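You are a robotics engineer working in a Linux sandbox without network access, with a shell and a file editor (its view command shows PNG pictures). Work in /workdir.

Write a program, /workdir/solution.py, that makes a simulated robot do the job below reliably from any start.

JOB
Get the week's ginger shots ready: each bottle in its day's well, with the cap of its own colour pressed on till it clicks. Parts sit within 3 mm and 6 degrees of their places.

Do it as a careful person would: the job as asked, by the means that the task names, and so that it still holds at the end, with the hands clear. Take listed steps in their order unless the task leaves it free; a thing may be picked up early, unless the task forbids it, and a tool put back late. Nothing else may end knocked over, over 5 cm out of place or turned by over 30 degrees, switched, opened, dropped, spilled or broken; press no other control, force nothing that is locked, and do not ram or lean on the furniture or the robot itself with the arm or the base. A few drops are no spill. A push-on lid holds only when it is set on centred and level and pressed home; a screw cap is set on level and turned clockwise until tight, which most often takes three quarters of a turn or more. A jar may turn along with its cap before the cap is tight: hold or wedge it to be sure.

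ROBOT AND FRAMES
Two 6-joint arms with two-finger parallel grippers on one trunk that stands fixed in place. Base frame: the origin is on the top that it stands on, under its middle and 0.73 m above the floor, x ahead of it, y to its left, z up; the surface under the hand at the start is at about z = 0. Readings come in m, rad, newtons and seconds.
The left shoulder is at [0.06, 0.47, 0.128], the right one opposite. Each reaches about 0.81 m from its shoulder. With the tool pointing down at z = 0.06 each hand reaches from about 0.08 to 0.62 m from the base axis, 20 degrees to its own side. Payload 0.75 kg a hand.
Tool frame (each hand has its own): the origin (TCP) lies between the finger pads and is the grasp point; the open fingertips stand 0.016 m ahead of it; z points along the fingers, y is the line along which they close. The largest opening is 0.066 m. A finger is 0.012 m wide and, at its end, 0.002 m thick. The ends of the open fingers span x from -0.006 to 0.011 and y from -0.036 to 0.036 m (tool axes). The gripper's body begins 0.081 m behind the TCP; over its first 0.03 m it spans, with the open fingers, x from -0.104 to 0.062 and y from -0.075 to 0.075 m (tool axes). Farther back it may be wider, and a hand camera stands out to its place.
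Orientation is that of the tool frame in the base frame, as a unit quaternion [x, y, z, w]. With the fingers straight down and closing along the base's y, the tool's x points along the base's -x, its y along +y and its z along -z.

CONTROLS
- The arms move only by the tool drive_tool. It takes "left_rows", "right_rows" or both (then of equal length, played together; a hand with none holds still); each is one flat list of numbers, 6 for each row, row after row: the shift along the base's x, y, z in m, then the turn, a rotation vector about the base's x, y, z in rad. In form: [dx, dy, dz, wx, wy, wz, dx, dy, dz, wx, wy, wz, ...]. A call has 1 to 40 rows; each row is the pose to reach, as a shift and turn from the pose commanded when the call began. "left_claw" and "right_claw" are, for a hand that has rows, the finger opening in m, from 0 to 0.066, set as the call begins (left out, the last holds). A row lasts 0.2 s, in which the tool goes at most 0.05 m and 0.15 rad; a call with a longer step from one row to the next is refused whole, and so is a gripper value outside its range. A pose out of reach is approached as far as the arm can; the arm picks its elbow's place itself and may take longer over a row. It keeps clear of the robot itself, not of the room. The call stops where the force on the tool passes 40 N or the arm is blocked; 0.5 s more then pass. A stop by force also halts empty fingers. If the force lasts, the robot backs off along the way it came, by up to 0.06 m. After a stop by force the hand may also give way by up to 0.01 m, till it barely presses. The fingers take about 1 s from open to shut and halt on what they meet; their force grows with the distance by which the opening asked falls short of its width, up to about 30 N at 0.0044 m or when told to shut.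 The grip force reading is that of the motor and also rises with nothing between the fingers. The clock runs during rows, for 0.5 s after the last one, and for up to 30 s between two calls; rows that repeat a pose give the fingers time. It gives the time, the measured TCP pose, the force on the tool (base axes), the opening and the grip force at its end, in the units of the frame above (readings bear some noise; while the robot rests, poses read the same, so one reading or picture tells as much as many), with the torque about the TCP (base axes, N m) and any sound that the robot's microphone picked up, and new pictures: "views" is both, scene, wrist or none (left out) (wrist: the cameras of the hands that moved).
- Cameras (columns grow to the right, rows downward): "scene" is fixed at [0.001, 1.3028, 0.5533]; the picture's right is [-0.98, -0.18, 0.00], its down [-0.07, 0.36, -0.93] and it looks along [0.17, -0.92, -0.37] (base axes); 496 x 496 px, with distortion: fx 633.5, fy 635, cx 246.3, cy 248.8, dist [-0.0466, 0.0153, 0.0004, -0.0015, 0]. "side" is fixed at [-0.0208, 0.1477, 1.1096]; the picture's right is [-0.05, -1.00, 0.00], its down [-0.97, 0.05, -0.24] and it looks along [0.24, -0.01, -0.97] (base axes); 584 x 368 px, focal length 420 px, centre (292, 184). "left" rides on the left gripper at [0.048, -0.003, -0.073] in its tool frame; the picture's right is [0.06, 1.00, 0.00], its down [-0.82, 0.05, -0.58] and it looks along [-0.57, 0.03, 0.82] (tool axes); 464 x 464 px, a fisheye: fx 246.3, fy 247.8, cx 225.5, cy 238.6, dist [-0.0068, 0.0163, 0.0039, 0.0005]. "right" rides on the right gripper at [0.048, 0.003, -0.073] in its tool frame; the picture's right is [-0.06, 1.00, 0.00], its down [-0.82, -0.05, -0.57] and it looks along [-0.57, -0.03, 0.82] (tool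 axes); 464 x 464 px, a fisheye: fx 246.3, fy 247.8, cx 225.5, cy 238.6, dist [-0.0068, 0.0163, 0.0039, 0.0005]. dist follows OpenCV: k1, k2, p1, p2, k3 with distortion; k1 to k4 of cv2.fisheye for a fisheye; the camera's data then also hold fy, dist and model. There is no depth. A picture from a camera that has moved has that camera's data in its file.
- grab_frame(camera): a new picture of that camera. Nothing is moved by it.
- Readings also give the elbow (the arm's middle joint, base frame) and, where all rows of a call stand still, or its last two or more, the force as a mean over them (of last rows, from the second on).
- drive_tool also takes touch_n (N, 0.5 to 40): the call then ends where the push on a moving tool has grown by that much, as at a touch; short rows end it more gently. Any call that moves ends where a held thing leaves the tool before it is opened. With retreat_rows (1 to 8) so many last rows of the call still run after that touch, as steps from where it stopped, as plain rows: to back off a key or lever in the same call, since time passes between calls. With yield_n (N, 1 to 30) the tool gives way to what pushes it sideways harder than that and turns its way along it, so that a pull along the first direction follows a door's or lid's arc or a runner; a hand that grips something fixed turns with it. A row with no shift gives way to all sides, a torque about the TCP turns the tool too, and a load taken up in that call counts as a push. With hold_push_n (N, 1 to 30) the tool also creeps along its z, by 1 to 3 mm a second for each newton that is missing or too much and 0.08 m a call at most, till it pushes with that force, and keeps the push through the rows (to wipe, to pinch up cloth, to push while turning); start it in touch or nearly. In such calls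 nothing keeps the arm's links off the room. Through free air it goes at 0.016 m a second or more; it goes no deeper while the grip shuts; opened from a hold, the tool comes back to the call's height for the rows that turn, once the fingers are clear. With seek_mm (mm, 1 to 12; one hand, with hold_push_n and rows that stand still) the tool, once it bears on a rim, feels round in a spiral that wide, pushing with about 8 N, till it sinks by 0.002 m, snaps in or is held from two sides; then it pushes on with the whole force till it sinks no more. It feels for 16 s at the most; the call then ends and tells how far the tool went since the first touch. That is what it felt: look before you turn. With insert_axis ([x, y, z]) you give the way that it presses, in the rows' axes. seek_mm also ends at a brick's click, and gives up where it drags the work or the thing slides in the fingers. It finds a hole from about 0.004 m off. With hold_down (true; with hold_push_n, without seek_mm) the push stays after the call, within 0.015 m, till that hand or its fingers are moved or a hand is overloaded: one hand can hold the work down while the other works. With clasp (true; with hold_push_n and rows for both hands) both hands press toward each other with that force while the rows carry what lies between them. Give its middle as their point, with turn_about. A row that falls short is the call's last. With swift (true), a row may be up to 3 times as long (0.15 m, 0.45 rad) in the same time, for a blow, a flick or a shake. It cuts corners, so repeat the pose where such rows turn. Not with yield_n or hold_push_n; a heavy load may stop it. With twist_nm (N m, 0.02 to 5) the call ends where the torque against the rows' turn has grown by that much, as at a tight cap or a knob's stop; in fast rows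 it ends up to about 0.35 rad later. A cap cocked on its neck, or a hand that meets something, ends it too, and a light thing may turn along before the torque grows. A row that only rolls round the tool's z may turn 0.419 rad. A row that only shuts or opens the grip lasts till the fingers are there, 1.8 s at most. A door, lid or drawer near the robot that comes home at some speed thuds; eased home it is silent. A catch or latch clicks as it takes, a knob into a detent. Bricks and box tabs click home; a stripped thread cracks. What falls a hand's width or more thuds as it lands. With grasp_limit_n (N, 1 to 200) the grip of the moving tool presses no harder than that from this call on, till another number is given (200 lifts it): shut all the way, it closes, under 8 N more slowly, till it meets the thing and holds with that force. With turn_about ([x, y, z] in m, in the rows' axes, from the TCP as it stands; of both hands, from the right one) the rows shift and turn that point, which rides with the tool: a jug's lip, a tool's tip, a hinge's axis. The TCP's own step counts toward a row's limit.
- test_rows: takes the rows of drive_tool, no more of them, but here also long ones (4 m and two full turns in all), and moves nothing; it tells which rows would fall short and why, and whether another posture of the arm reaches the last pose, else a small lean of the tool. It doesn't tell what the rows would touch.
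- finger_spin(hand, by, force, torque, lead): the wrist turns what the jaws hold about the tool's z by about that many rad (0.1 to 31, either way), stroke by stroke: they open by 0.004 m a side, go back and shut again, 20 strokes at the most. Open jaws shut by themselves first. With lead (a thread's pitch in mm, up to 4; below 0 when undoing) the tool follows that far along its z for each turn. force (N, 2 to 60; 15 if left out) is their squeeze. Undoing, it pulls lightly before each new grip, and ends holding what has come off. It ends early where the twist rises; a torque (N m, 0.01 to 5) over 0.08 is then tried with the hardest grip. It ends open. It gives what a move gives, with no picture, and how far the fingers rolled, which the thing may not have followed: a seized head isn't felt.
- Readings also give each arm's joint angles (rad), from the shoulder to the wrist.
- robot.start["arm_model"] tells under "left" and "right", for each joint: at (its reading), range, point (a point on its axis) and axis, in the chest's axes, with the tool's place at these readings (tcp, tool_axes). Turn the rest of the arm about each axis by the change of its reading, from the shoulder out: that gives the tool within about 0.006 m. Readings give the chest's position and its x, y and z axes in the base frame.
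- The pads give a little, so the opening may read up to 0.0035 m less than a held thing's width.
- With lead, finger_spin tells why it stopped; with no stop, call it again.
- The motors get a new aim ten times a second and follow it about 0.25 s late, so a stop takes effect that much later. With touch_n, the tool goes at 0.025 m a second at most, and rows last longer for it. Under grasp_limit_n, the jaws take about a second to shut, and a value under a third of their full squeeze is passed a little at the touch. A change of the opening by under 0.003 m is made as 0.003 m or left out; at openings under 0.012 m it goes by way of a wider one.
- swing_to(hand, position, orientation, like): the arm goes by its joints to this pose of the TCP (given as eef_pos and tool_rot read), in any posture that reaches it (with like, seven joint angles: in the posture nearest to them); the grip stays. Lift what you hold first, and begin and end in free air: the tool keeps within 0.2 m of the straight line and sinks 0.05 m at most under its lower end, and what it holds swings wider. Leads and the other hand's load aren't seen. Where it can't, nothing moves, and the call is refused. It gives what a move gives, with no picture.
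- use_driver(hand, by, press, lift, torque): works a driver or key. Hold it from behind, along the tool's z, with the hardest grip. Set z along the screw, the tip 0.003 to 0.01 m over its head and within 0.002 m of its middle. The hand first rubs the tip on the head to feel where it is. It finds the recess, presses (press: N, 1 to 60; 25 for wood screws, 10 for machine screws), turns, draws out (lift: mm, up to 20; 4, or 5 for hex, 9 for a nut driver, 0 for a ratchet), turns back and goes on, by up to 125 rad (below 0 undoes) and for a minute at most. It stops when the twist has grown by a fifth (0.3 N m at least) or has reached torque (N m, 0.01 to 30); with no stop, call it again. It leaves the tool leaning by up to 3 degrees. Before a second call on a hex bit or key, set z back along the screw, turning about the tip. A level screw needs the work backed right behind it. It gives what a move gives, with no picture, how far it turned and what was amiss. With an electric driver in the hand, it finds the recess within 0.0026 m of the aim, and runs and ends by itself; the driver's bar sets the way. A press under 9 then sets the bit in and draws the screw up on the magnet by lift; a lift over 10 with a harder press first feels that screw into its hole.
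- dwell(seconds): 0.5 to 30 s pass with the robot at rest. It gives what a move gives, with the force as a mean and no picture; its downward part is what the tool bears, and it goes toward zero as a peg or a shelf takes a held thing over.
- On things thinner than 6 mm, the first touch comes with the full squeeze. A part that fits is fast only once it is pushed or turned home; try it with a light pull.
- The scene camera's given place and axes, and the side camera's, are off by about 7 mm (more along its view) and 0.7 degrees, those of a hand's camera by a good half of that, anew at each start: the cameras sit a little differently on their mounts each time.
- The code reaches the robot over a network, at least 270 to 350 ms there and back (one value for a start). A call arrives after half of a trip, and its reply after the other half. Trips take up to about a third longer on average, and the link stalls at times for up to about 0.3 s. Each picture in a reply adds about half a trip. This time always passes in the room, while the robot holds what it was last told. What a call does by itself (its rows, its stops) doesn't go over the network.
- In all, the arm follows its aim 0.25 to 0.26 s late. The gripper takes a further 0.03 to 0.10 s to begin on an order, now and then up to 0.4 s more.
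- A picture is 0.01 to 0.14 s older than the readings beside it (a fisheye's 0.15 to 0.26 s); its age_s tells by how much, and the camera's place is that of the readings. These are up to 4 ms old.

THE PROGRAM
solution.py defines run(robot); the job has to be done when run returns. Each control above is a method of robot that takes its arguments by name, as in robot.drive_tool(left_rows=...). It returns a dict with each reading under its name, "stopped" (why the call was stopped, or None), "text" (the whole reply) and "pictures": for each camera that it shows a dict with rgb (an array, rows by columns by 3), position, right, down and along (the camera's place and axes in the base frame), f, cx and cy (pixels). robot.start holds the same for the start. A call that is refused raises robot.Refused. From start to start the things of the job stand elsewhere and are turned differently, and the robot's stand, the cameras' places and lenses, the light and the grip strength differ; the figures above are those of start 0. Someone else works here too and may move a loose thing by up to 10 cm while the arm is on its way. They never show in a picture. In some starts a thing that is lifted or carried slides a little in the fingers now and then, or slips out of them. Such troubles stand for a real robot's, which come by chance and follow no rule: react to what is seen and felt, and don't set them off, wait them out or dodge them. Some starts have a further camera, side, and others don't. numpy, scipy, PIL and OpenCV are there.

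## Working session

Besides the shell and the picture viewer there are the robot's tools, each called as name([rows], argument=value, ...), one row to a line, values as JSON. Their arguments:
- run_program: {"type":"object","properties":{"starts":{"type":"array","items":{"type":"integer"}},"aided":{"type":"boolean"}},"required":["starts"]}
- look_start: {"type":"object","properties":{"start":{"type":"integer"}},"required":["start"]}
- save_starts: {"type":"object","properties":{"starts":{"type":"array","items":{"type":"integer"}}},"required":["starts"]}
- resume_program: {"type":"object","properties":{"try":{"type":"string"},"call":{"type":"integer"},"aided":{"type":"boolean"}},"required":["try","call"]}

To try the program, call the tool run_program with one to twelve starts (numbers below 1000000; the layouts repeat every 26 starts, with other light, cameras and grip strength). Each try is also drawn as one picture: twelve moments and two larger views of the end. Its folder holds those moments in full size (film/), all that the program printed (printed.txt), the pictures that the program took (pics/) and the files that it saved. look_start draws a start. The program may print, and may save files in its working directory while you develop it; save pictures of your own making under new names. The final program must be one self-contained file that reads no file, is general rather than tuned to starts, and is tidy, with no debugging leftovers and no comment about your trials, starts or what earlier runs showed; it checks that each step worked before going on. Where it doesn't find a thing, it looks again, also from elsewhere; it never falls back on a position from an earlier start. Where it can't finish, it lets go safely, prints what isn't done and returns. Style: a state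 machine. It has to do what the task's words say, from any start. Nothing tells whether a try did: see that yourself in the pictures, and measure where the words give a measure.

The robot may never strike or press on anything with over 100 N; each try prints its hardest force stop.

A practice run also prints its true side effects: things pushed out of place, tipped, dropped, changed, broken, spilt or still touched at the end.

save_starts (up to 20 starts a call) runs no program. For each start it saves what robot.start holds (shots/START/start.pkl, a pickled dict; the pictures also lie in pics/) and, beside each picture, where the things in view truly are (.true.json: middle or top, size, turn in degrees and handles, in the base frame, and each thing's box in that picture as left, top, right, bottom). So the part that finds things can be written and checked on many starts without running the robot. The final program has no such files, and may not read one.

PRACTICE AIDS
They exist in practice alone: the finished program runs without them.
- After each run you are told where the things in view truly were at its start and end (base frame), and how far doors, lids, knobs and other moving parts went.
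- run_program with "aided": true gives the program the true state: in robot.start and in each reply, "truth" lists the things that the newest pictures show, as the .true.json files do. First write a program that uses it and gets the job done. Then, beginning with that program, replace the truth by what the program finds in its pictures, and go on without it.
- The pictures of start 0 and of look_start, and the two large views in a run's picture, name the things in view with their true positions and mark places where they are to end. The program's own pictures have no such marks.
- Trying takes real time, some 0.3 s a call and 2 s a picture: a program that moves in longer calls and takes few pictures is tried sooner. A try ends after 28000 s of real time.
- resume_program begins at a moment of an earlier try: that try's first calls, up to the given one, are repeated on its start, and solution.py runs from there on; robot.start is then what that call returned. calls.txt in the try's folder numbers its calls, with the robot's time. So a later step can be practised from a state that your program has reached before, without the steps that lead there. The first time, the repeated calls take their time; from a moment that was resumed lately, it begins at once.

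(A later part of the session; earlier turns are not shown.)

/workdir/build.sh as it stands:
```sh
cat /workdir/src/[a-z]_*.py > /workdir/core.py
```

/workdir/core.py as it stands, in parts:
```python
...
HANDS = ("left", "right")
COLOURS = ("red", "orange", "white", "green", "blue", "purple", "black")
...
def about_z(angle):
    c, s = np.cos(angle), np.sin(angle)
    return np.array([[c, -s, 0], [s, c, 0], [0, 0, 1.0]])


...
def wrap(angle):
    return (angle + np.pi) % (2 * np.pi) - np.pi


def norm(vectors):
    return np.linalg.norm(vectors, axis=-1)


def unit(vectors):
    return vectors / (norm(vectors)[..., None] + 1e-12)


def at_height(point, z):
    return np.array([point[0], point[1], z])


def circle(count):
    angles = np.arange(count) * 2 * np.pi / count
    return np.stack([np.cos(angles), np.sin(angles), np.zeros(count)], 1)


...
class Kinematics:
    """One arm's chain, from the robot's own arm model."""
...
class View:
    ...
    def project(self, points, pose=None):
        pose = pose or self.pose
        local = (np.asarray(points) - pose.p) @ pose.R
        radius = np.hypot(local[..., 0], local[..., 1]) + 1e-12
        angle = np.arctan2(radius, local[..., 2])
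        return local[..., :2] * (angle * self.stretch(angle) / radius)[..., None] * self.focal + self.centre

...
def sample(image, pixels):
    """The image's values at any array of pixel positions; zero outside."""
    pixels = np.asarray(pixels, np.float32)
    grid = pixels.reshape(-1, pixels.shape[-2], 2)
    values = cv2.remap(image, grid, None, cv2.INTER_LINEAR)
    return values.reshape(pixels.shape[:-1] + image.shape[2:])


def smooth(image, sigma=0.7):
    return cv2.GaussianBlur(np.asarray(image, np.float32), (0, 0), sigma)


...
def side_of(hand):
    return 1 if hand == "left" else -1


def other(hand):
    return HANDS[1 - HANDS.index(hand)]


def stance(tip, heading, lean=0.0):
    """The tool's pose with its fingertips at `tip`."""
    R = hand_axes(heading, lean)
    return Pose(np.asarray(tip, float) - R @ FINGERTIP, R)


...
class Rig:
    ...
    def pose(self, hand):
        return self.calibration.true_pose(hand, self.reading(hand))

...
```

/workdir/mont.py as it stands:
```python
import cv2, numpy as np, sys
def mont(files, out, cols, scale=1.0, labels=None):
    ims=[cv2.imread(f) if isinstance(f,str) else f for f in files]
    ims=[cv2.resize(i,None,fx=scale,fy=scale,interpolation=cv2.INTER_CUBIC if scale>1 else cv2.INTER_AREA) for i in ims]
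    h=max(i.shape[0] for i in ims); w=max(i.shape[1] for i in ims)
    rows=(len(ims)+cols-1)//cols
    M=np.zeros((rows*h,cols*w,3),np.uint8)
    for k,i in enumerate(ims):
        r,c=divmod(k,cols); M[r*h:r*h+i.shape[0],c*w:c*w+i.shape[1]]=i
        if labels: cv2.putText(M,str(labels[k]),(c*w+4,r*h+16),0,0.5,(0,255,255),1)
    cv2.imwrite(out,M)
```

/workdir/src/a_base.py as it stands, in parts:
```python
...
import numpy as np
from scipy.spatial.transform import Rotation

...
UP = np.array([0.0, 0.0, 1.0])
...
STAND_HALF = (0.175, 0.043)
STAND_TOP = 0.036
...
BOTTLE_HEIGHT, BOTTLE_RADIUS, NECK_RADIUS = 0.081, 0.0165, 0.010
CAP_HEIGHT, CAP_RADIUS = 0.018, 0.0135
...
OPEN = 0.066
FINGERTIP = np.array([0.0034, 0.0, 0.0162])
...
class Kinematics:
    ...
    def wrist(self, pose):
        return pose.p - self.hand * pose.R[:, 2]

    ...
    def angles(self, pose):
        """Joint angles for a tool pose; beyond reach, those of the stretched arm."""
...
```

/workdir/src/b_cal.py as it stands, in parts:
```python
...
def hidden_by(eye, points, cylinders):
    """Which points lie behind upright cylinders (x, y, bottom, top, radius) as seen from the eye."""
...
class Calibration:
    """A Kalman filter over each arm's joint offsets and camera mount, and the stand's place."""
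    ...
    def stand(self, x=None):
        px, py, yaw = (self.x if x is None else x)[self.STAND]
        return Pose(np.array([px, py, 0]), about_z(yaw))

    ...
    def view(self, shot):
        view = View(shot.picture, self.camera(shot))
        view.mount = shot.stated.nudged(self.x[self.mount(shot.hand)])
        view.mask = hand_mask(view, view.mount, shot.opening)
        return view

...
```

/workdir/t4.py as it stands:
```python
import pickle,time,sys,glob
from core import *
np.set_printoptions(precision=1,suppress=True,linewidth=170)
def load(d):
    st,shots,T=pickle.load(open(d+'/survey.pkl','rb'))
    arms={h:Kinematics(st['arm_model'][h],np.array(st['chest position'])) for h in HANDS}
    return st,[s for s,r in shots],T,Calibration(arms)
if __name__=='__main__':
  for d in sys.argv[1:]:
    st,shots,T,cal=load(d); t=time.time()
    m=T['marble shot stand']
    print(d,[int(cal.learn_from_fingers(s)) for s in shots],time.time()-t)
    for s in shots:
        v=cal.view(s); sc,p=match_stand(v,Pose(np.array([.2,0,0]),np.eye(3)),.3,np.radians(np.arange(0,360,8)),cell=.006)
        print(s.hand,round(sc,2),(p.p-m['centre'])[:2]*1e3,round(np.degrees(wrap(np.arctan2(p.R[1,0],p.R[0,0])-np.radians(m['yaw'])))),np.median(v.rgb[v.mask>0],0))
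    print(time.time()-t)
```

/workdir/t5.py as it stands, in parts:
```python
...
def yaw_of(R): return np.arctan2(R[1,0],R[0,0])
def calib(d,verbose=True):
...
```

```bash
cd /workdir; cat > t6.py <<'EOF'
from t5 import *
D={}
for d in sorted(glob.glob('runs/00[78]_start*')):
    st,shots,T,cal=calib(d,False); m=T['marble shot stand']
    print(d,(cal.stand().p-m['centre'])[:2]*1e3,round(np.degrees(wrap(yaw_of(cal.stand().R)-np.radians(m['yaw']))),1),end='; ')
    D[d]=(st,shots,T,cal.x,cal.P)
pickle.dump(D,open('surveys.pkl','wb'))
EOF
python t6.py
cat > t7.py <<'EOF'
from t5 import *
D=pickle.load(open('surveys.pkl','rb'))
def setup(d):
    st,shots,T,x,P=D[d]; cal=Calibration({h:Kinematics(st['arm_model'][h],np.array(st['chest position'])) for h in HANDS}); cal.x=x.copy(); cal.P=P.copy()
    return st,shots,T,cal
if __name__=='__main__':
  S={}
  def add(k,v): S.setdefault(k,[]).append(v)
  for d in D:
    st,shots,T,cal=setup(d)
    cyl={n:(*t['centre'][:2],0,.081,.02) for n,t in T.items() if 'shot bottle' in n}
    tc=[]
    for s in shots:
        v=cal.view(s); im=smooth(v.rgb,.7)
        g=np.stack(np.meshgrid(np.arange(0,.5,.01),np.arange(-.55,.55,.01),[0]),-1).reshape(-1,3); px=v.project(g)
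        c=sample(im,px)[(sample(v.mask,px)>.99)&(norm(g-v.pose.p)<.55)]
        L=np.log(c+8); ch=np.c_[L[:,0]-L[:,1],L[:,1]-L[:,2]]; med=np.median(ch,0); ok=norm(ch-med)<.08
        tab=np.median(c[ok],0); tc.append(np.r_[np.median(ch[ok],0)*100,tab[1]])
        add('table',c[ok][::40]/tab)
        for n,t in T.items():
            if 'bottle' not in n: continue
            p=np.r_[t['centre'][:2],0]; to=unit(at_height(v.pose.p-p,0)); dist=norm((v.pose.p-p)[:2]); col=n.split()[0]
            if dist>.35: continue
            def get(pts):
                px=v.project(pts); ok=(sample(v.mask,px)>.99)&~hidden_by(v.pose.p,pts,[c for k,c in cyl.items() if k!=n]); return sample(im,px)[ok]/tab
            if 'cap' in n: add('cap '+col,get(p+[0,0,.018]+circle(4)*.004))
            elif dist>.13:
                dirs=np.array([about_z(a)@to for a in(-.5,0,.5)])
                add('label '+col,get(p+dirs*.0165+[0,0,.03])); add('yellow',get(p+dirs*.014+[0,0,.059])); add('juice',get(p+[0,0,.081]+circle(3)*.002))
    tc=np.array(tc); print(d[-8:],tc[:7].mean(0),tc[:7].std(0),tc[7:].mean(0),tc[7:].std(0))
  pickle.dump(S,open('cols.pkl','wb'))
  np.set_printoptions(precision=2)
  W=900; im=np.full((W,W*2,3),128,np.uint8)
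  for k in sorted(S):
    c=np.concatenate(S[k]); print(k,len(c),np.median(c,0))
    L=np.log(c+.08); a,b,l=L[:,0]-L[:,1],L[:,1]-L[:,2],L.mean(1)
    for cc,x,y,z in zip(c,a,b,l):
        col=tuple(int(q) for q in np.clip(cc*[170,150,120],0,255)[::-1]); f=-1 if 'cap' in k or k in('table','yellow') else 1
        cv2.circle(im,(int(W*.4+x*W/4),int(W/2-y*W/4.5)),3,col,f); cv2.circle(im,(int(W*1.5+y*W/4.5),int(W*.25-z*W/3.5)),3,col,f)
  cv2.imwrite('v/a.png',im)
EOF
python t7.py
```

```text
runs/007_start0 [ 1.3 -3.1] -0.3; runs/007_start1 [ 1.9 -1.1] -0.9; runs/008_start10 [-4.1 -2.3] -0.5; runs/008_start14 [-5.9  3. ] -1.3; runs/008_start17 [ 1.1 -1.5] 0.3; runs/008_start23 [ 4.  -4.8] -0.3; runs/008_start24 [-16.5  -1.6] -1.0; runs/008_start25 [ 1.4 -1. ] -1.1; runs/008_start3 [ 2.7 -2.5] -0.7; runs/008_start5 [-4.4  0.8] 0.2; runs/008_start8 [-0.8  1.3] 0.2; 7_start0 [ 12.4  18.7 126.7] [0.2 0.4 5.2] [ 16.2  20.4 148.9] [0.2 0.5 7. ]
7_start1 [ 14.8  25.2 116.8] [0.3 0.7 5.8] [  6.4  18.8 135. ] [0.3 0.7 6.9]
_start10 [ 13.9  29.3 131.5] [0.2 0.4 6.5] [ 14.   25.4 149.3] [0.2 0.5 5.1]
_start14 [ 17.4  35.2 116. ] [0.1 0.6 5.1] [ 17.8  34.3 117.5] [0.1 0.4 6.2]
_start17 [ 16.6  33.3 116.7] [0.2 0.7 5.7] [ 16.9  30.8 108.8] [0.2 0.6 4.3]
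_start23 [ 11.   21.2 119.9] [0.2 0.4 3.9] [ 14.5  20.7 128.7] [0.2 0.6 4.5]
_start24 [ 10.4  17.7 151.4] [0.2 0.3 4.6] [ 10.6  17.6 159.6] [ 0.1  0.3 11.2]
_start25 [ 14.4  26.2 140.2] [0.1 0.3 7.3] [ 12.6  27.8 139.7] [0.2 0.6 4.1]
8_start3 [ 14.5  24.8 145.7] [0.1 0.3 9.3] [ 16.3  22.5 157.7] [0.1 0.4 4.6]
8_start5 [ 19.5  33.6 130. ] [0.3 0.5 7.7] [ 16.8  27.7 154.4] [0.2 0.6 7.3]
8_start8 [ 14.3  20.7 147.7] [0.1 0.1 7. ] [  8.5  18.5 166.6] [0.3 0.5 5. ]
cap black 239 [0.17 0.17 0.19]
cap blue 216 [0.18 0.54 1.41]
cap green 224 [0.23 0.87 0.38]
cap orange 240 [1.29 0.81 0.27]
cap purple 270 [0.57 0.21 1.19]
cap red 252 [1.1  0.29 0.27]
cap white 230 [1.3  1.46 1.79]
juice 740 [1.18 1.11 0.47]
label black 111 [0.18 0.14 0.06]
label blue 115 [0.12 0.35 0.77]
label green 128 [0.17 0.58 0.12]
label orange 141 [0.89 0.55 0.02]
label purple 118 [0.43 0.14 0.68]
label red 90 [0.74 0.22 0.07]
label white 138 [0.91 0.95 1.06]
table 5995 [1. 1. 1.]
yellow 792 [0.97 0.85 0.19]
```

View /workdir/v/a.png

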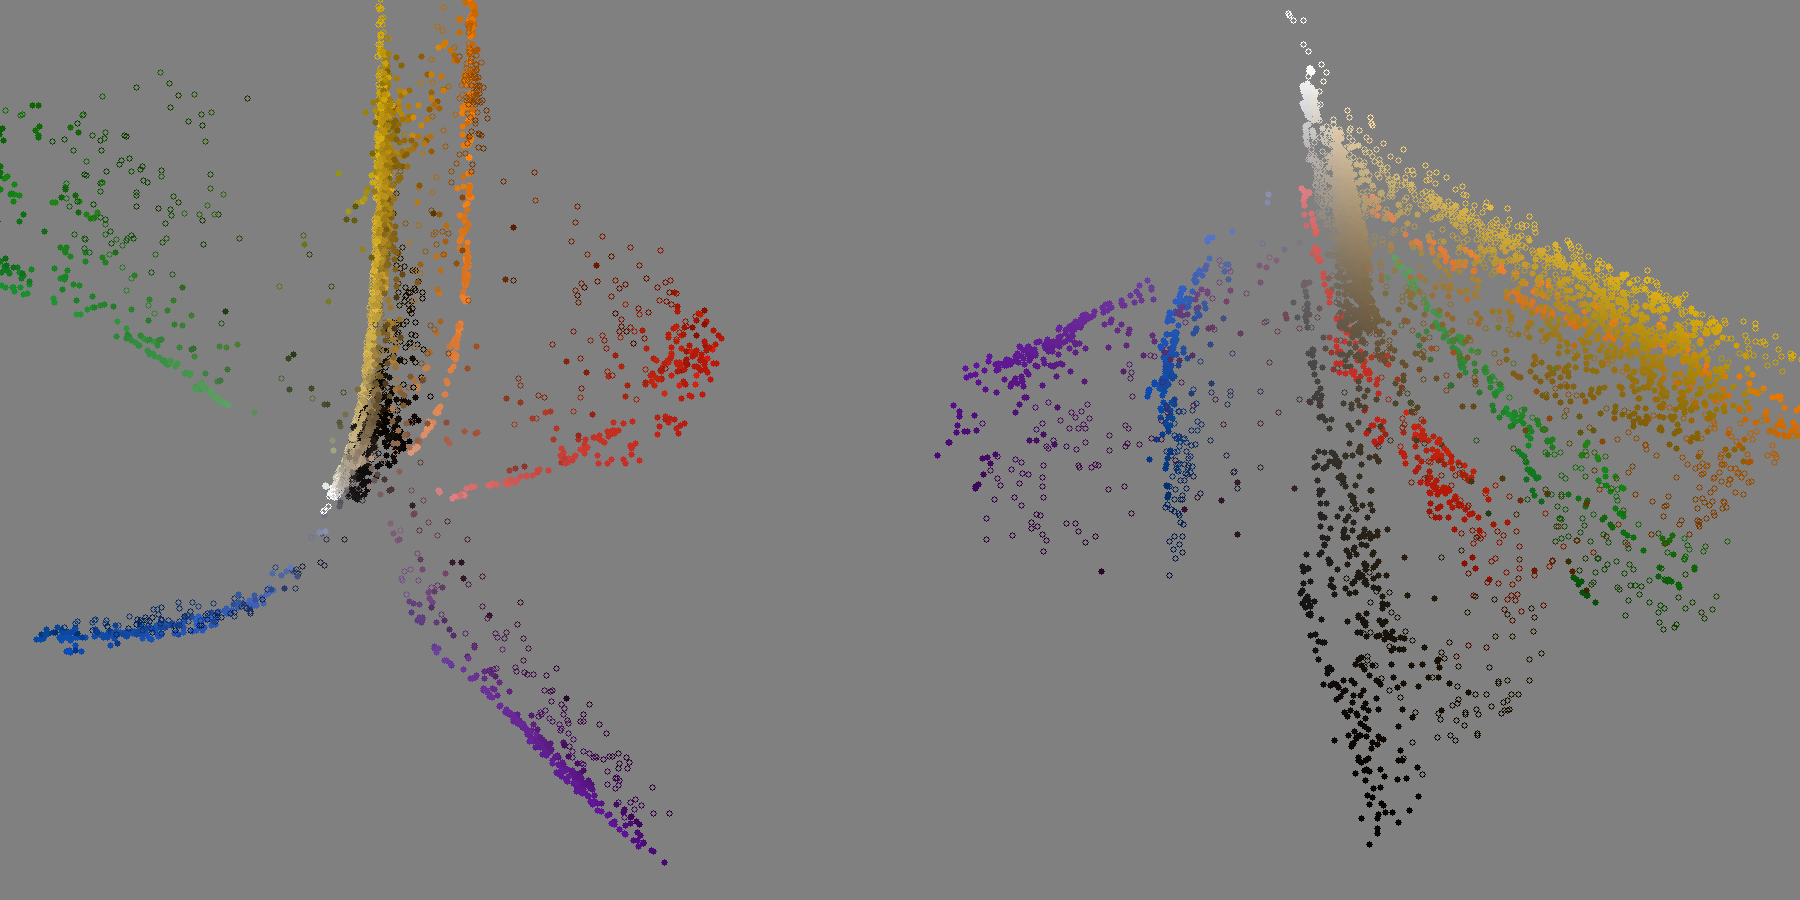

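```bash
cd /workdir; cat > src/d_see.py <<'EOF'


# ---------------------------------------------------------------- colours

PAINTS = {"red": (0.85, 0.14, 0.08), "orange": (1.0, 0.53, 0.05), "white": (1.0, 1.0, 1.0),
          "green": (0.14, 0.60, 0.16), "blue": (0.10, 0.38, 0.80), "purple": (0.46, 0.11, 0.70),
          "black": (0.11, 0.11, 0.11), "juice": (0.98, 0.78, 0.08), "table": (0.77, 0.685, 0.56)}
WHITE, BLACK, JUICE, TABLE = (list(PAINTS).index(name) for name in ("white", "black", "juice", "table"))
LEVELS = 40


def tones(rgb):
    r, g, b = np.moveaxis(np.log(rgb + 0.08), -1, 0)
    return np.stack([(r + g + b) / 3 / 0.13, (r - g) / 0.06, (g - b) / 0.075], -1).astype(np.float32)


def paint_chances():
    """For every white-balanced colour, the chance of each paint under any shade and gloss."""
    steps = 1.5 * ((np.arange(LEVELS) + 0.5) / LEVELS) ** 2
    cube = tones(np.stack(np.meshgrid(steps, steps, steps, indexing="ij"), -1))
    bounce, chances = np.array(PAINTS["table"]) ** 2.2, np.zeros(cube.shape[:3] + (len(PAINTS),), np.float32)
    for index, (name, paint) in enumerate(PAINTS.items()):
        glosses = [(0, 1)] if name == "table" else [(0.002, 1), (0.01, 1), (0.03, 0.5), (0.08, 0.3), (0.16, 0.15), (0.3, 0.05)]
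        for sky, (gloss, weight) in itertools.product((0.03, 0.08, 0.17, 0.3, 0.5, 0.75, 1.0, 1.35), glosses):
            light = sky + 0.25 * bounce * max(0, 1 - sky)
            look = tones((np.array(paint) ** 2.2 * light + gloss * sky) ** (1 / 2.2))
            distance = ((cube - look) ** 2).sum(-1) / (1 if name in ("table", "white") else 3)
            chances[..., index] += weight * sky ** 0.5 * (20 if name == "table" else 1) * np.exp(-distance / 2)
    return chances / (chances.sum(-1, keepdims=True) + 0.002)


def table_colour(views):
    """The table's usual colour in one camera's pictures."""
    grid = np.stack(np.meshgrid(np.arange(0.1, 0.45, 0.01), np.arange(-0.5, 0.5, 0.01), [0.0]), -1).reshape(-1, 3)
    seen = []
    for view in views:
        pixels = view.project(grid[norm(grid - view.pose.p) < 0.5])
        seen.append(sample(smooth(view.rgb), pixels)[sample(view.mask, pixels) > 0.99])
    seen = np.concatenate(seen)
    hues = tones(seen / 255)[:, 1:]
    return np.median(seen[norm(hues - np.median(hues, 0)) < 1.0], 0)


class Palette:
    """Tells the paints apart in a camera's pictures, with the table as the reference."""

    def __init__(self):
        self.chances, self.table = paint_chances(), {}

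    def read(self, hand, view):
        """Gives the view its white-balanced picture and each pixel's chance of each paint."""
        rgb = smooth(view.rgb) / self.table[hand] * np.float32(PAINTS["table"])
        hues = tones(rgb)[..., 1:] - tones(np.array(PAINTS["table"]))[1:]
        table = rgb[(norm(hues) < 1.0) & (view.mask > 0) & (rgb[..., 1] > 0.3), 1]
        if len(table) > 5000:
            rgb *= PAINTS["table"][1] / np.percentile(table, 60)
        cells = np.minimum(np.sqrt(rgb / 1.5) * LEVELS, LEVELS - 1).astype(int)
        view.balanced, view.paints = rgb, self.chances[cells[..., 0], cells[..., 1], cells[..., 2]]
EOF
sh build.sh; cat > t8.py <<'EOF'
from t7 import *
t=time.time(); pal=Palette(); print(time.time()-t)
S=pickle.load(open('cols.pkl','rb')); np.set_printoptions(precision=2)
print(list(PAINTS))
for k in sorted(S):
    c=np.concatenate(S[k])*PAINTS['table']; cells=np.minimum(np.sqrt(c/1.5)*LEVELS,LEVELS-1).astype(int)
    print(f'{k:13}',pal.chances[cells[:,0],cells[:,1],cells[:,2]].mean(0))
ims=[]
for d,idx in (('runs/008_start14',(4,11)),('runs/008_start8',(3,10)),('runs/007_start1',(3,11))):
    st,shots,T,cal=setup(d); V=[cal.view(s) for s in shots]
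    for h in HANDS: pal.table[h]=table_colour([v for v,s in zip(V,shots) if s.hand==h])
    for i in idx:
        pal.read(shots[i].hand,V[i]); cols=np.array(list(PAINTS.values())); cols[-1]=(.4,.55,.55); 
        ims+=[np.uint8(np.clip(V[i].balanced*230,0,255))[:330,:,::-1].copy(),np.uint8((V[i].paints@cols+(1-V[i].paints.sum(2))[...,None]*[1,0,1])*255)[:330,:,::-1].copy()]
mont(ims,'v/a.png',4,.9)
EOF
python t8.py
```

```text
0.5045218467712402
['red', 'orange', 'white', 'green', 'blue', 'purple', 'black', 'juice', 'table']
cap black     [0.   0.   0.02 0.   0.   0.   0.89 0.   0.08]
cap blue      [0.   0.   0.01 0.   0.81 0.   0.01 0.   0.16]
cap green     [0.   0.   0.   0.75 0.   0.   0.01 0.   0.08]
cap orange    [0.   0.77 0.   0.   0.   0.   0.   0.02 0.1 ]
cap purple    [0.   0.   0.   0.   0.   0.93 0.02 0.   0.04]
cap red       [0.87 0.04 0.   0.   0.   0.   0.   0.   0.08]
cap white     [0.   0.   0.92 0.   0.   0.   0.   0.   0.08]
juice         [0.   0.01 0.04 0.   0.   0.   0.   0.72 0.23]
label black   [0.   0.03 0.   0.   0.   0.   0.34 0.19 0.14]
label blue    [0.   0.   0.01 0.   0.71 0.   0.07 0.07 0.14]
label green   [0.   0.   0.   0.54 0.   0.   0.01 0.02 0.14]
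label orange  [0.   0.71 0.   0.   0.   0.   0.   0.16 0.08]
label purple  [0.03 0.01 0.   0.   0.   0.84 0.01 0.01 0.08]
label red     [0.52 0.12 0.   0.   0.   0.   0.   0.01 0.13]
label white   [0.   0.   0.27 0.   0.   0.   0.02 0.01 0.69]
table         [0.   0.   0.01 0.   0.   0.   0.02 0.   0.97]
yellow        [0.   0.05 0.   0.   0.02 0.01 0.01 0.79 0.12]
```

View /workdir/v/a.png

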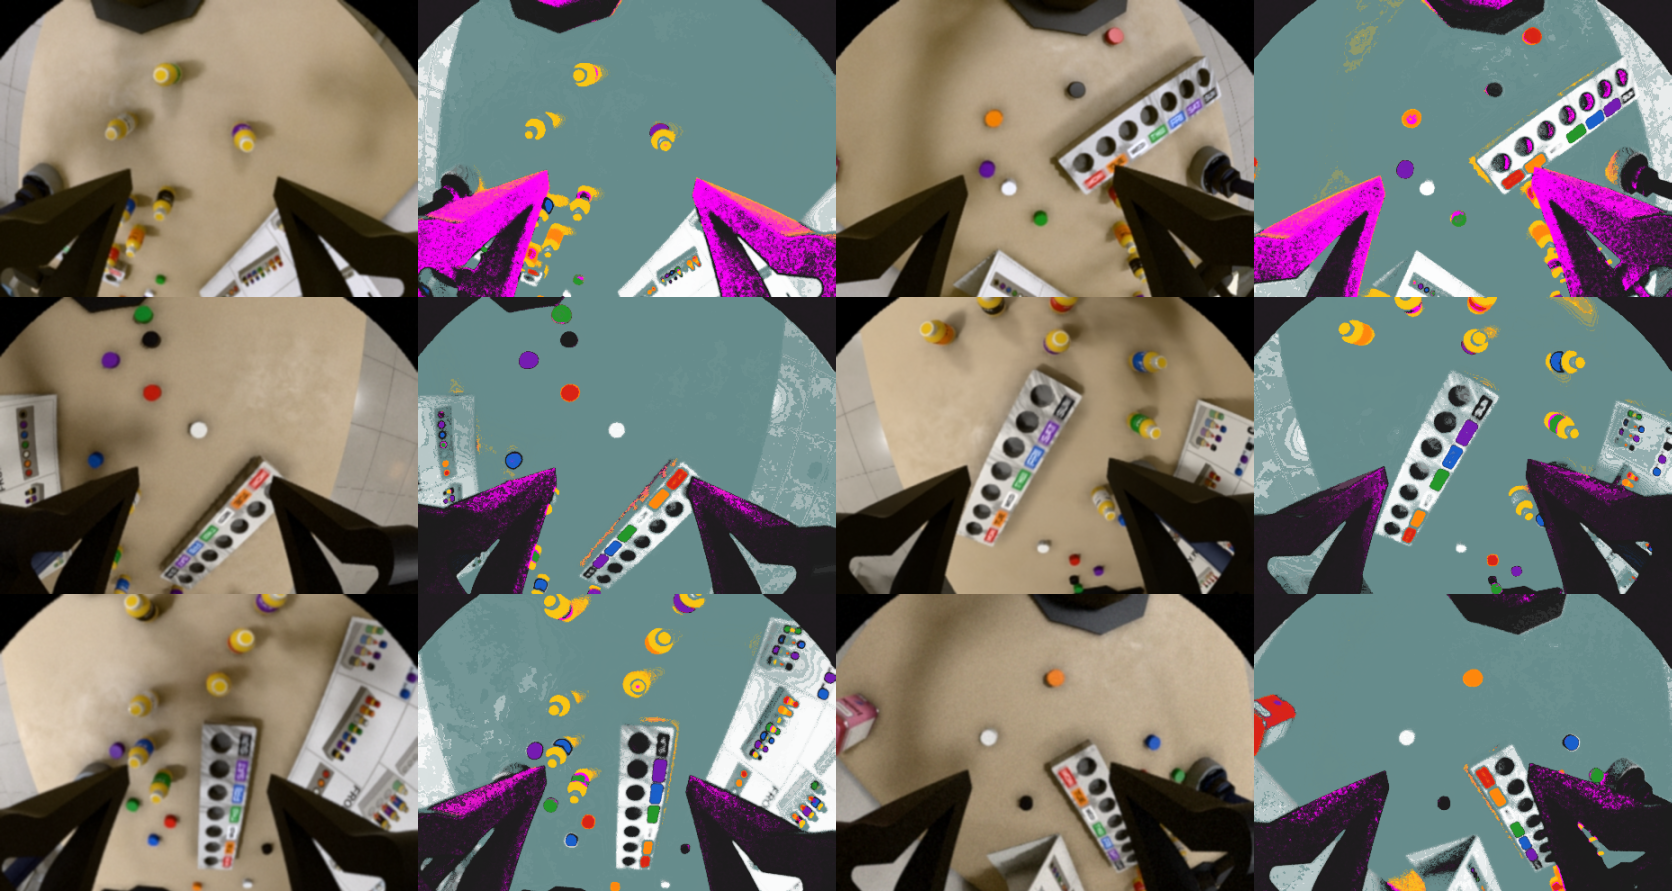

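```bash
cd /workdir; cat > t9.py <<'EOF'
from t7 import *
np.set_printoptions(precision=2)
def ch(c): L=np.log(c+1.); return np.array([L[0]-L[1],L[1]-L[2]])
for d in D:
    st,shots,T,cal=setup(d); V=[cal.view(s) for s in shots]; out=[]
    for h in HANDS:
        vs=[v for v,s in zip(V,shots) if s.hand==h]; tab=table_colour(vs)
        pts=cal.stand()([[ (k-3.5)*.048,y,.036] for k in range(8) for y in(-.006,.028,.034)])
        m=np.concatenate([sample(smooth(v.rgb),v.project(pts))[(sample(v.mask,v.project(pts))>.99)&(norm(pts-v.pose.p)<.5)] for v in vs])
        mm=np.median(m,0); out.append(f'{h[0]} n{len(m)} tab-marble {ch(tab)-ch(mm)} ratio {tab[1]/mm[1]:.2f} fingers {np.median(np.concatenate([v.rgb[300:340,20:60].reshape(-1,3) for v in vs]),0)}')
    print(d[-7:],*out)
EOF
python t9.py
```

```text
_start0 l n93 tab-marble [0.11 0.18] ratio 0.90 fingers [109. 101.  89.] r n43 tab-marble [0.1  0.17] ratio 0.82 fingers [122. 107.  89.]
_start1 l n51 tab-marble [0.1  0.19] ratio 1.01 fingers [81. 74. 63.] r n85 tab-marble [0.1  0.18] ratio 0.78 fingers [140. 141. 134.]
start10 l n100 tab-marble [0.1  0.19] ratio 0.93 fingers [21. 18.  8.] r n37 tab-marble [0.1  0.19] ratio 0.79 fingers [154. 143. 113.]
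start14 l n0 tab-marble [nan nan] ratio nan fingers [80. 71. 50.] r n134 tab-marble [0.12 0.23] ratio 0.76 fingers [131. 117.  86.]
start17 l n25 tab-marble [0.1  0.21] ratio 0.92 fingers [21. 17.  6.] r n90 tab-marble [0.1  0.19] ratio 0.86 fingers [104.  90.  68.]
start23 l n121 tab-marble [0.12 0.2 ] ratio 0.86 fingers [93. 90. 81.] r n31 tab-marble [0.1  0.18] ratio 0.93 fingers [69. 60. 49.]
start24 l n17 tab-marble [0.1  0.16] ratio 1.04 fingers [97. 91. 83.] r n115 tab-marble [0.09 0.15] ratio 0.85 fingers [13. 11.  8.]
start25 l n61 tab-marble [0.11 0.19] ratio 0.92 fingers [34.5 29.  21. ] r n57 tab-marble [0.1  0.18] ratio 0.85 fingers [147. 140. 118.]
_start3 l n0 tab-marble [nan nan] ratio nan fingers [18. 12.  4.] r n125 tab-marble [0.1  0.18] ratio 0.75 fingers [171. 158. 139.]
_start5 l n108 tab-marble [0.1  0.19] ratio 0.93 fingers [67. 56. 39.] r n8 tab-marble [0.09 0.16] ratio 0.99 fingers [66.  52.  42.5]
_start8 l n27 tab-marble [0.1  0.16] ratio 0.79 fingers [13.  8.  2.] r n93 tab-marble [0.1  0.15] ratio 0.93 fingers [123. 121. 111.]
numpy/_core/fromnumeric.py:3860: RuntimeWarning: Mean of empty slice.
  return _methods._mean(a, axis=axis, dtype=dtype,
numpy/_core/_methods.py:136: RuntimeWarning: invalid value encountered in divide
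  ret = um.true_divide(
```

```bash
cd /workdir; cat > src/d_see.py <<'EOF'


# ---------------------------------------------------------------- colours

TABLE_COLOUR = np.float32([0.77, 0.685, 0.56])
WHITE, BLACK, JUICE, TABLE = COLOURS.index("white"), COLOURS.index("black"), 7, 8


def ramp(values, zero, one):
    return np.clip((values - zero) / (one - zero), 0, 1)


def tints(rgb):
    return -np.diff(np.log(rgb + 0.02), axis=-1)


def table_colour(views):
    """The table's usual colour in one camera's pictures."""
    grid = np.stack(np.meshgrid(np.arange(0.1, 0.45, 0.01), np.arange(-0.5, 0.5, 0.01), [0.0]), -1).reshape(-1, 3)
    seen = []
    for view in views:
        pixels = view.project(grid[norm(grid - view.pose.p) < 0.5])
        seen.append(sample(smooth(view.rgb), pixels)[sample(view.mask, pixels) > 0.99])
    seen = np.concatenate(seen)
    return np.median(seen[norm(tints(seen) - np.median(tints(seen), 0)) < 0.07], 0)


def balance(view, table):
    """The picture with the light's colour and strength taken out."""
    rgb = smooth(view.rgb) / table * TABLE_COLOUR
    bare = rgb[(norm(tints(rgb) - tints(TABLE_COLOUR)) < 0.07) & (view.mask > 0) & (rgb[..., 1] > 0.3), 1]
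    return rgb * np.float32(TABLE_COLOUR[1] / np.percentile(bare, 60)) if len(bare) > 5000 else rgb


def paints(rgb):
    """How much each pixel looks like each day's colour, like juice and like the table."""
    hue, _, value = np.moveaxis(cv2.cvtColor(rgb, cv2.COLOR_RGB2HSV), -1, 0)
    hue, chroma = (hue + 30) % 360 - 30, value - rgb.min(-1)
    purity = chroma / (value + 0.03)
    tinted = ramp(purity, 0.15, 0.3) * ramp(chroma, 0.05, 0.11)
    vivid = ramp(purity - ramp(hue, 24, 34) * 0.17, 0.28, 0.43) * ramp(chroma, 0.12, 0.25)

    def hues(low, high, blur):
        return ramp(hue, low - blur, low + blur) * ramp(hue, high + blur, high - blur)

    red, green, blue = hues(-12, 15, 3) * vivid, hues(75, 170, 10) * tinted, hues(195, 245, 8) * tinted
    orange, juice, purple = hues(15, 37, 2.5) * vivid, hues(37, 65, 2.5) * vivid, hues(245, 322, 8) * tinted
    plain = np.clip(1 - red - orange - green - blue - purple - juice, 0, 1)
    grey = ramp(purity, 0.22, 0.14)
    black = plain * ramp(value - 0.22 * grey, 0.33, 0.22)
    table = (plain - black) * (1 - grey) * hues(22, 55, 4)
    return np.stack([red, orange, (plain - black) * grey, green, blue, purple, black, juice, table], -1)
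EOF
sh build.sh; cat > t8.py <<'EOF'
from t7 import *
S=pickle.load(open('cols.pkl','rb')); np.set_printoptions(precision=2)
for k in sorted(S):
    c=np.float32(np.concatenate(S[k])*TABLE_COLOUR)
    print(f'{k:13}',paints(c[None])[0].mean(0))
ims=[]
cols=np.array([(.85,.14,.08),(1,.5,0),(1,1,1),(.1,.6,.1),(.1,.4,.8),(.5,.1,.7),(.1,.1,.1),(1,.9,0),(.4,.55,.55)])
for d,idx in (('runs/008_start14',(4,11)),('runs/008_start8',(3,10)),('runs/007_start1',(3,11))):
    st,shots,T,cal=setup(d); V=[cal.view(s) for s in shots]
    tab={h:table_colour([v for v,s in zip(V,shots) if s.hand==h]) for h in HANDS}
    for i in idx:
        P=paints(balance(V[i],tab[shots[i].hand]))
        ims+=[np.uint8(np.clip(P@cols+(1-P.sum(2))[...,None]*[1,0,1],0,1)*255)[:330,:,::-1].copy()]
mont(ims,'v/a.png',3,.9)
EOF
python t8.py
```

```text
cap black     [0.   0.   0.01 0.   0.   0.   0.92 0.   0.07]
cap blue      [0.   0.   0.01 0.   0.83 0.   0.01 0.   0.15]
cap green     [0.   0.   0.   0.91 0.   0.   0.   0.   0.06]
cap orange    [0.   0.91 0.   0.   0.   0.   0.   0.   0.09]
cap purple    [0.   0.   0.01 0.   0.   0.93 0.   0.   0.03]
cap red       [0.88 0.04 0.   0.   0.   0.   0.   0.   0.07]
cap white     [0.   0.   0.95 0.   0.   0.   0.   0.   0.05]
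juice         [0.   0.   0.06 0.   0.   0.   0.   0.67 0.27]
label black   [0.   0.01 0.   0.   0.   0.   0.67 0.19 0.13]
label blue    [0.   0.   0.   0.   0.75 0.   0.04 0.05 0.15]
label green   [0.   0.   0.   0.83 0.   0.   0.   0.01 0.14]
label orange  [0.   0.82 0.   0.   0.   0.   0.   0.09 0.09]
label purple  [0.01 0.02 0.   0.   0.   0.83 0.   0.   0.07]
label red     [0.69 0.17 0.   0.   0.   0.   0.   0.   0.13]
label white   [0.   0.   0.62 0.   0.   0.   0.   0.   0.38]
table         [0.   0.   0.02 0.   0.   0.   0.02 0.   0.96]
yellow        [0.   0.06 0.01 0.   0.02 0.   0.   0.77 0.12]
```

View /workdir/v/a.png

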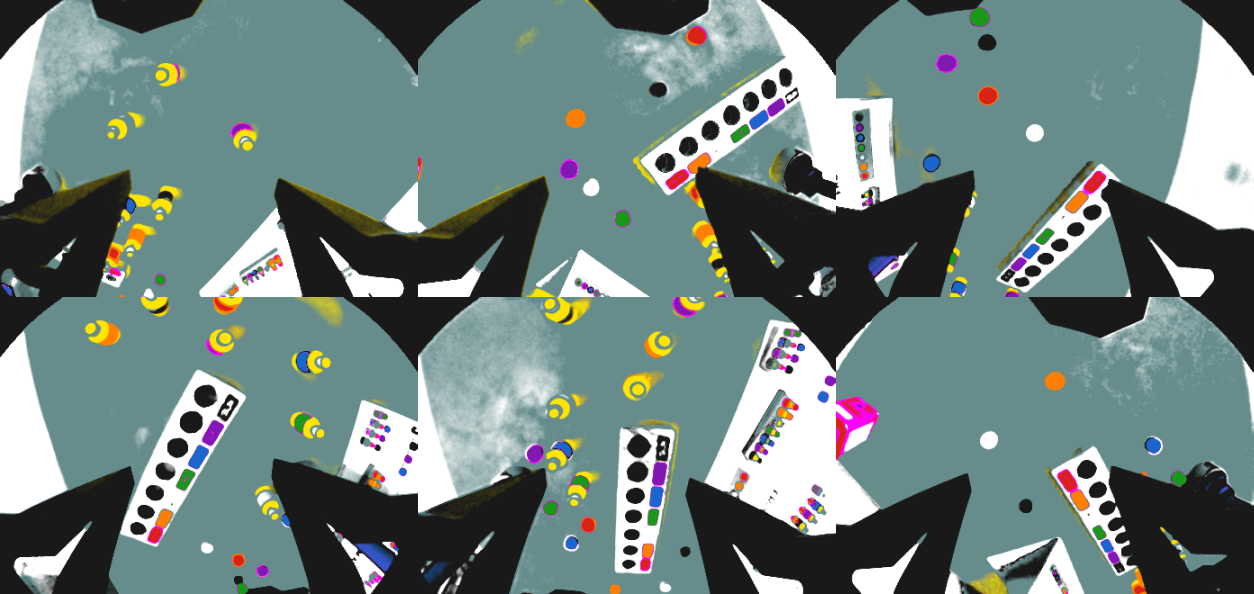

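```bash
cd /workdir; python - <<'EOF'
s=open('src/d_see.py').read()
s=s.replace("vivid = ramp(purity - ramp(hue, 24, 34) * 0.17, 0.28, 0.43) * ramp(chroma, 0.12, 0.25)",
"vivid = ramp(purity - ramp(hue, 24, 34) * (0.17 + 0.2 * ramp(value, 0.75, 0.35)), 0.28, 0.43) * ramp(chroma, 0.12, 0.25)")
s=s.replace("grey = ramp(purity, 0.22, 0.14)","grey = ramp(purity, 0.2, 0.11)")
s+='''

# ---------------------------------------------------------------- finding the parts

def upright(foot, radius, bottom, top):
    """Points whose hull is an upright cylinder."""
    return np.concatenate([circle(12) * radius + at_height(foot, z) for z in (bottom, top)])


def stand_blocks(stand, margin=0.004):
    corners = np.array(list(itertools.product((-0.025 - margin, 0.025 + margin),
                                              (-STAND_HALF[1] - margin, STAND_HALF[1] + margin), (0, STAND_TOP))))
    return [stand(corners + [x, 0, 0]) for x in np.arange(-3, 4) * 0.05]


def blanked(view, mask, solids):
    """The mask without what the solids cover; each solid is the hull of some points."""
    mask = mask.copy()
    for points in solids:
        ahead = points[unit(points - view.pose.p) @ view.pose.R[:, 2] > 0]
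        if len(ahead) > 2:
            cv2.fillConvexPoly(mask, cv2.convexHull(view.project(ahead).round().astype(np.int32)), 0)
    return mask


def pick_out(view, mask, points):
    """The paints at any array of points, and whether the mask shows each."""
    columns, rows = np.moveaxis(view.project(points).round().astype(int), -1, 0)
    rows, columns = np.clip(rows, 0, mask.shape[0] - 1), np.clip(columns, 0, mask.shape[1] - 1)
    return view.paints[rows, columns], mask[rows, columns]


def probe(view, mask, feet, offsets):
    """Mean paints at offsets (toward the camera, across, up) from each foot, and the share in view."""
    toward = unit((view.pose.p - feet) * [1, 1, 0])
    axes = np.stack([toward, np.cross(UP, toward), np.broadcast_to(UP, toward.shape)], 1)
    values, shown = pick_out(view, mask, feet[:, None] + np.asarray(offsets) @ axes)
    return (values * shown[..., None]).sum(1) / np.maximum(shown.sum(1), 1)[:, None], shown.mean(1)


def arc(radius, z, *degrees):
    return [(radius * np.cos(a), radius * np.sin(a), z) for a in np.radians(degrees)]


def slant(view, feet):
    """The sine of the angle between the vertical and the line of sight."""
    return norm((view.pose.p - feet)[:, :2]) / norm(view.pose.p - feet)


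def closeness(view, feet):
    return np.minimum(0.4 / norm(view.pose.p - feet), 1.3) ** 4


LABEL = arc(BOTTLE_RADIUS, 0.022, -40, 0, 40) + arc(BOTTLE_RADIUS, 0.030, -40, 0, 40) + arc(BOTTLE_RADIUS, 0.038, -40, 0, 40)


def bottle_evidence(view, mask, feet):
    """How much each foot looks like that of an upright bottle, and how well it is seen."""
    mouth, mouth_shown = probe(view, mask, feet, arc(0.003, BOTTLE_HEIGHT, 0, 120, 240))
    body, body_shown = probe(view, mask, feet, arc(0.0135, 0.059, -100, -50, 0, 50, 100) + arc(0.015, 0.053, -60, 0, 60))
    around, _ = probe(view, mask, feet, arc(0.022, 0.055, -90, 90) + arc(0.019, 0.081, -135, -90, 90, 135, 180) + arc(0.026, 0, -45, 0, 45))
    label, _ = probe(view, mask, feet, LABEL)
    score = body[:, JUICE] * (0.75 + 0.25 * mouth[:, JUICE]) - around[:, JUICE] - 0.5 * slant(view, feet) * label[:, JUICE]
    return score[:, None], closeness(view, feet) * ramp(body_shown, 0.5, 1) * ramp(mouth_shown, 0, 1)


def cap_evidence(view, mask, feet):
    """How much each foot looks like that of a cap of each colour, and how well it is seen."""
    inner, inner_shown = probe(view, mask, feet, arc(0.009, CAP_HEIGHT, *range(0, 360, 45)) + arc(0, CAP_HEIGHT, 0) + arc(0.011, 0.008, -40, 0, 40))
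    ring, ring_shown = probe(view, mask, feet, arc(0.0195, CAP_HEIGHT, 100, 140, 180, 220, 260) + arc(0.021, 0, -80, -40, 0, 40, 80))
    score = (inner[:, :7] - ring[:, :7]) * ramp(ring[:, TABLE], 0, 0.7)[:, None]
    return score, closeness(view, feet) * ramp(inner_shown, 0.6, 1) * ramp(ring_shown, 0.3, 0.7)


def find_feet(views, masks, feet, evidence, least):
    """The feet that all the views together speak for, best first, with their scores."""
    total, weight = 0.0, np.full(len(feet), 0.15)
    for view, mask in zip(views, masks):
        score, seen = evidence(view, mask, feet)
        total, weight = total + score * seen[:, None], weight + seen
    scores, found = total / weight[:, None], []
    best = scores.max(1)
    while len(feet) and best.max() > least:
        near = norm(feet - feet[np.argmax(best)])
        share = np.maximum(best - 0.8 * best.max(), 0) * (near < 0.008)
        found.append((share @ feet / share.sum(), scores[np.argmax(best)]))
        best = np.where(near < 0.028, 0, best)
    return found


def worth_probing(views, masks, feet, z, wanted):
    """Those feet over which, at height z, enough of the views show one of the wanted paints."""
    votes, seen = np.zeros(len(feet)), np.full(len(feet), 0.15)
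    for view, mask in zip(views, masks):
        values, shown = pick_out(view, mask, feet + z * UP)
        weight = shown * closeness(view, feet)
        votes, seen = votes + weight * values[:, wanted].sum(1), seen + weight
    return feet[votes > 0.2 * seen]


def find_bottles(views, feet):
    """Upright bottles: (foot, how much its label looks like each colour)."""
    masks = [view.mask for view in views]
    feet = worth_probing(views, masks, feet, 0.055, [JUICE])
    places = [foot for foot, _ in find_feet(views, masks, feet, bottle_evidence, 0.3)]
    found = []
    for foot in places:
        total, weight = np.zeros(9), 0.02
        for view in views:
            nearer = [bottle_solid(other) for other in places if norm(other - view.pose.p) < norm(foot - view.pose.p)]
            label, shown = probe(view, blanked(view, view.mask, nearer), foot[None], LABEL)
            seen = (shown * closeness(view, foot[None]) * slant(view, foot[None]) ** 2)[0]
            total, weight = total + seen * label[0], weight + seen
        total[WHITE] += 0.5 * total[TABLE]
        found.append((foot, total[:7] / weight))
    return found


def bottle_solid(foot):
    return np.concatenate([upright(foot, 0.019, foot[2], foot[2] + 0.06), upright(foot, 0.014, foot[2], foot[2] + 0.086)])


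def find_caps(views, feet, solids):
    """Caps on the table: (foot, how much it looks like each colour)."""
    masks = [blanked(view, view.mask, solids) for view in views]
    return find_feet(views, masks, worth_probing(views, masks, feet, 0.012, list(range(7))), cap_evidence, 0.25)


def name_them(found, colours):
    """Gives each of the colours the find that suits it, if there is one."""
    if not found:
        return {}
    looks = np.array([[look[colour] for colour in colours] for _, look in found])
    return {colours[column]: found[row][0] for row, column in zip(*linear_sum_assignment(-looks)) if looks[row, column] > 0.2}


def floor_grid(low, high, cell):
    return np.stack(np.meshgrid(*[np.arange(a, b, cell) for a, b in zip(low, high)], [0.0], indexing="ij"), -1)[:, :, 0]
'''
open('src/d_see.py','w').write(s)
s=open('src/a_base.py').read()
if 'linear_sum' not in s: s=s.replace("from scipy.spatial","from scipy.optimize import linear_sum_assignment\nfrom scipy.spatial")
open('src/a_base.py','w').write(s)
EOF
cat > src/e_room.py <<'EOF'


# ---------------------------------------------------------------- the robot's bulk

MAST_FOOT = np.array([0.0, 0.0, 0.09, 0.048])
MAST_POLE = np.linspace([0.0, 0.0, 0.05, 0.03], [-0.15, 0.0, 0.55, 0.03], 18)


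def hand_bulk(opening):
    """Spheres (x, y, z, radius) that fill out the gripper, in tool axes."""
    rows = [(x, side * (opening / 2 + min(0.48 * t, 0.04)), FINGERTIP[2] - t, 0.002)
            for side in (-1, 1) for t in (0.001, 0.012, 0.025, 0.04, 0.055, 0.07, 0.085)
            for x in (-0.368 * min(t, 0.07), 0.007 + 0.187 * t)]
    rows += [(x, y, -0.096, 0.015) for x in (-0.02, 0.015) for y in np.linspace(-0.06, 0.06, 7)]
    rows += [(x, y, -0.097, 0.016) for x in (-0.09, -0.07, -0.05) for y in (-0.012, 0.012)]
    rows += [(0.048, 0, z, 0.02) for z in (-0.08, -0.1)] + [(-0.09, 0, -0.125, 0.03)]
    rows += [(0, 0, z, 0.045) for z in (-0.135, -0.165, -0.2, -0.23)]
    return np.array(rows)


def placed(pose, spheres):
    return np.c_[pose(spheres[:, :3]), spheres[:, 3]]


def link_bulk(arm, pose):
    """Spheres along the upper arm and along the forearm."""
    q = arm.angles(pose) * arm.signs
    rise = q[1] + arm.crank
    elbow = arm.shoulder + about_z(q[0]) @ [np.sin(rise), 0, np.cos(rise)] * arm.upper
    return (np.linspace([*arm.shoulder, 0.06], [*elbow, 0.05], 8),
            np.linspace([*elbow, 0.05], [*arm.wrist(pose), 0.035], 10))


def rods(spheres):
    """Solids that cover a chain of spheres."""
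    ball = np.concatenate([circle(8), circle(8)[:, ::-1], np.roll(circle(8), 1, 1)])
    shells = spheres[:, None, :3] + spheres[:, None, 3:] * ball
    return list(np.concatenate([shells[:-1], shells[1:]], 1))


def robot_solids(arms, poses, looking):
    """What the robot and its mast may hide from the hand that is looking."""
    solids = rods(MAST_POLE) + [upright(MAST_FOOT, MAST_FOOT[3] + 0.004, 0, MAST_FOOT[2])]
    for hand, arm in arms.items():
        upper, fore = link_bulk(arm, poses[hand])
        solids += [upright(arm.shoulder, 0.108, 0, 0.01), upright(arm.shoulder, 0.065, 0, 0.15)] + rods(upper)
        if hand != looking:
            solids += rods(fore) + rods(placed(poses[hand], hand_bulk(OPEN)))
    return solids
EOF
sh build.sh; cat > t10.py <<'EOF'
from t7 import *
def prep(d):
    st,shots,T,cal=setup(d); V=[cal.view(s) for s in shots]
    tab={h:table_colour([v for v,s in zip(V,shots) if s.hand==h]) for h in HANDS}
    for v,s in zip(V,shots):
        o=other(s.hand); poses={s.hand:s.read,o:stance((0.26,0.52*side_of(o),0.29),0)}
        v.mask=blanked(v,v.mask,robot_solids(cal.arms,poses,s.hand)); v.rgbb=balance(v,tab[s.hand]); v.paints=paints(v.rgbb)
    return st,shots,T,cal,V
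if __name__=='__main__':
  for d in D:
    st,shots,T,cal,V=prep(d); t=time.time()
    feet=floor_grid((-.15,-.65),(.65,.65),.003).reshape(-1,3)
    B=find_bottles(V,feet); C=find_caps(V,feet,stand_blocks(cal.stand())+[bottle_solid(f) for f,_ in B])
    print(d[-7:],round(time.time()-t,1),end=' ')
    for F,nm in((B,'shot bottle'),(C,'bottle cap')):
        N=name_them(F,list(range(7)))
        print(len(F),[int(norm((N[k]-T[f'{c} {nm}']['centre'])[:2])*1e3) if k in N else None for k,c in enumerate(COLOURS)],[int(l.max()*100) for f,l in F],end=' ')
    print()
EOF
python t10.py
```

```text
_start0 1.4 7 [3, 3, 7, 1, 4, 0, 2] [81, 94, 94, 86, 80, 63, 77] 15 [1, 1, 1, 0, 0, 0, 1] [96, 95, 94, 94, 92, 91, 77, 41, 39, 37, 28, 27, 25, 25, 25] 
_start1 1.2 7 [4, 4, 3, 3, 2, 6, 3] [59, 96, 73, 92, 51, 58, 91] 22 [1, 0, 2, 2, 1, 3, 3] [97, 95, 95, 94, 92, 92, 91, 46, 44, 38, 37, 36, 34, 33, 32, 32, 30, 28, 26, 26, 25, 25] 
start10 1.3 7 [3, 4, 6, 8, 4, 2, 6] [61, 75, 95, 89, 88, 90, 78] 14 [9, 8, 5, 6, 5, 9, 6] [97, 97, 96, 94, 94, 90, 89, 41, 39, 35, 29, 26, 25, 25] 
start14 1.3 7 [4, 2, 0, 0, 1, 4, 0] [71, 82, 98, 78, 60, 82, 93] 18 [10, 7, 5, 4, 8, 6, 7] [97, 96, 96, 96, 95, 93, 92, 43, 38, 35, 32, 31, 29, 28, 27, 26, 25, 25] 
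start17 1.2 7 [1, 4, 6, 1, 1, 1, 1] [71, 62, 64, 84, 94, 82, 77] 17 [3, 3, 3, 2, 3, 2, 4] [97, 97, 97, 96, 96, 94, 94, 44, 36, 33, 32, 30, 28, 27, 26, 26, 25] 
start23 1.2 7 [11, 10, 11, 8, 17, 8, 6] [67, 72, 74, 87, 98, 86, 77] 15 [5, 4, 8, 9, 5, 4, 7] [96, 95, 95, 95, 94, 92, 91, 58, 45, 38, 35, 33, 32, 27, 26] 
start24 1.1 7 [12, 6, 11, 12, 11, 5, 7] [70, 81, 94, 88, 92, 80, 91] 18 [18, 18, 15, 16, 18, 16, 14] [97, 97, 96, 96, 94, 90, 86, 47, 40, 39, 37, 27, 26, 25, 25, 25, 25, 25] 
start25 1.0 7 [2, 13, 2, 4, 6, 5, 1] [88, 67, 88, 79, 89, 77, 83] 22 [2, 2, 0, 1, 4, 1, 0] [97, 97, 97, 96, 95, 94, 90, 51, 47, 39, 36, 36, 32, 31, 30, 29, 28, 27, 26, 26, 25, 25] 
_start3 1.3 6 [None, None, 28, 33, None, 4, None] [44, 30, 62, 47, 24, 41] 17 [2, 2, 5, 3, 30, 5, 4] [95, 93, 92, 91, 85, 76, 41, 41, 40, 34, 34, 30, 30, 30, 29, 29, 26] 
_start5 1.2 7 [7, 4, 4, 5, 5, 5, 5] [57, 53, 80, 97, 79, 89, 86] 20 [5, 4, 5, 5, 5, 5, 4] [97, 96, 95, 94, 93, 90, 80, 49, 38, 37, 34, 31, 28, 27, 27, 27, 27, 25, 25, 25] 
_start8 1.6 7 [2, 5, 3, 2, 4, 1, 2] [72, 88, 76, 96, 69, 89, 85] 20 [2, 4, 1, 3, 0, 1, 2] [97, 97, 96, 95, 94, 93, 89, 43, 43, 35, 33, 32, 29, 29, 28, 28, 27, 25, 25, 25] 
```

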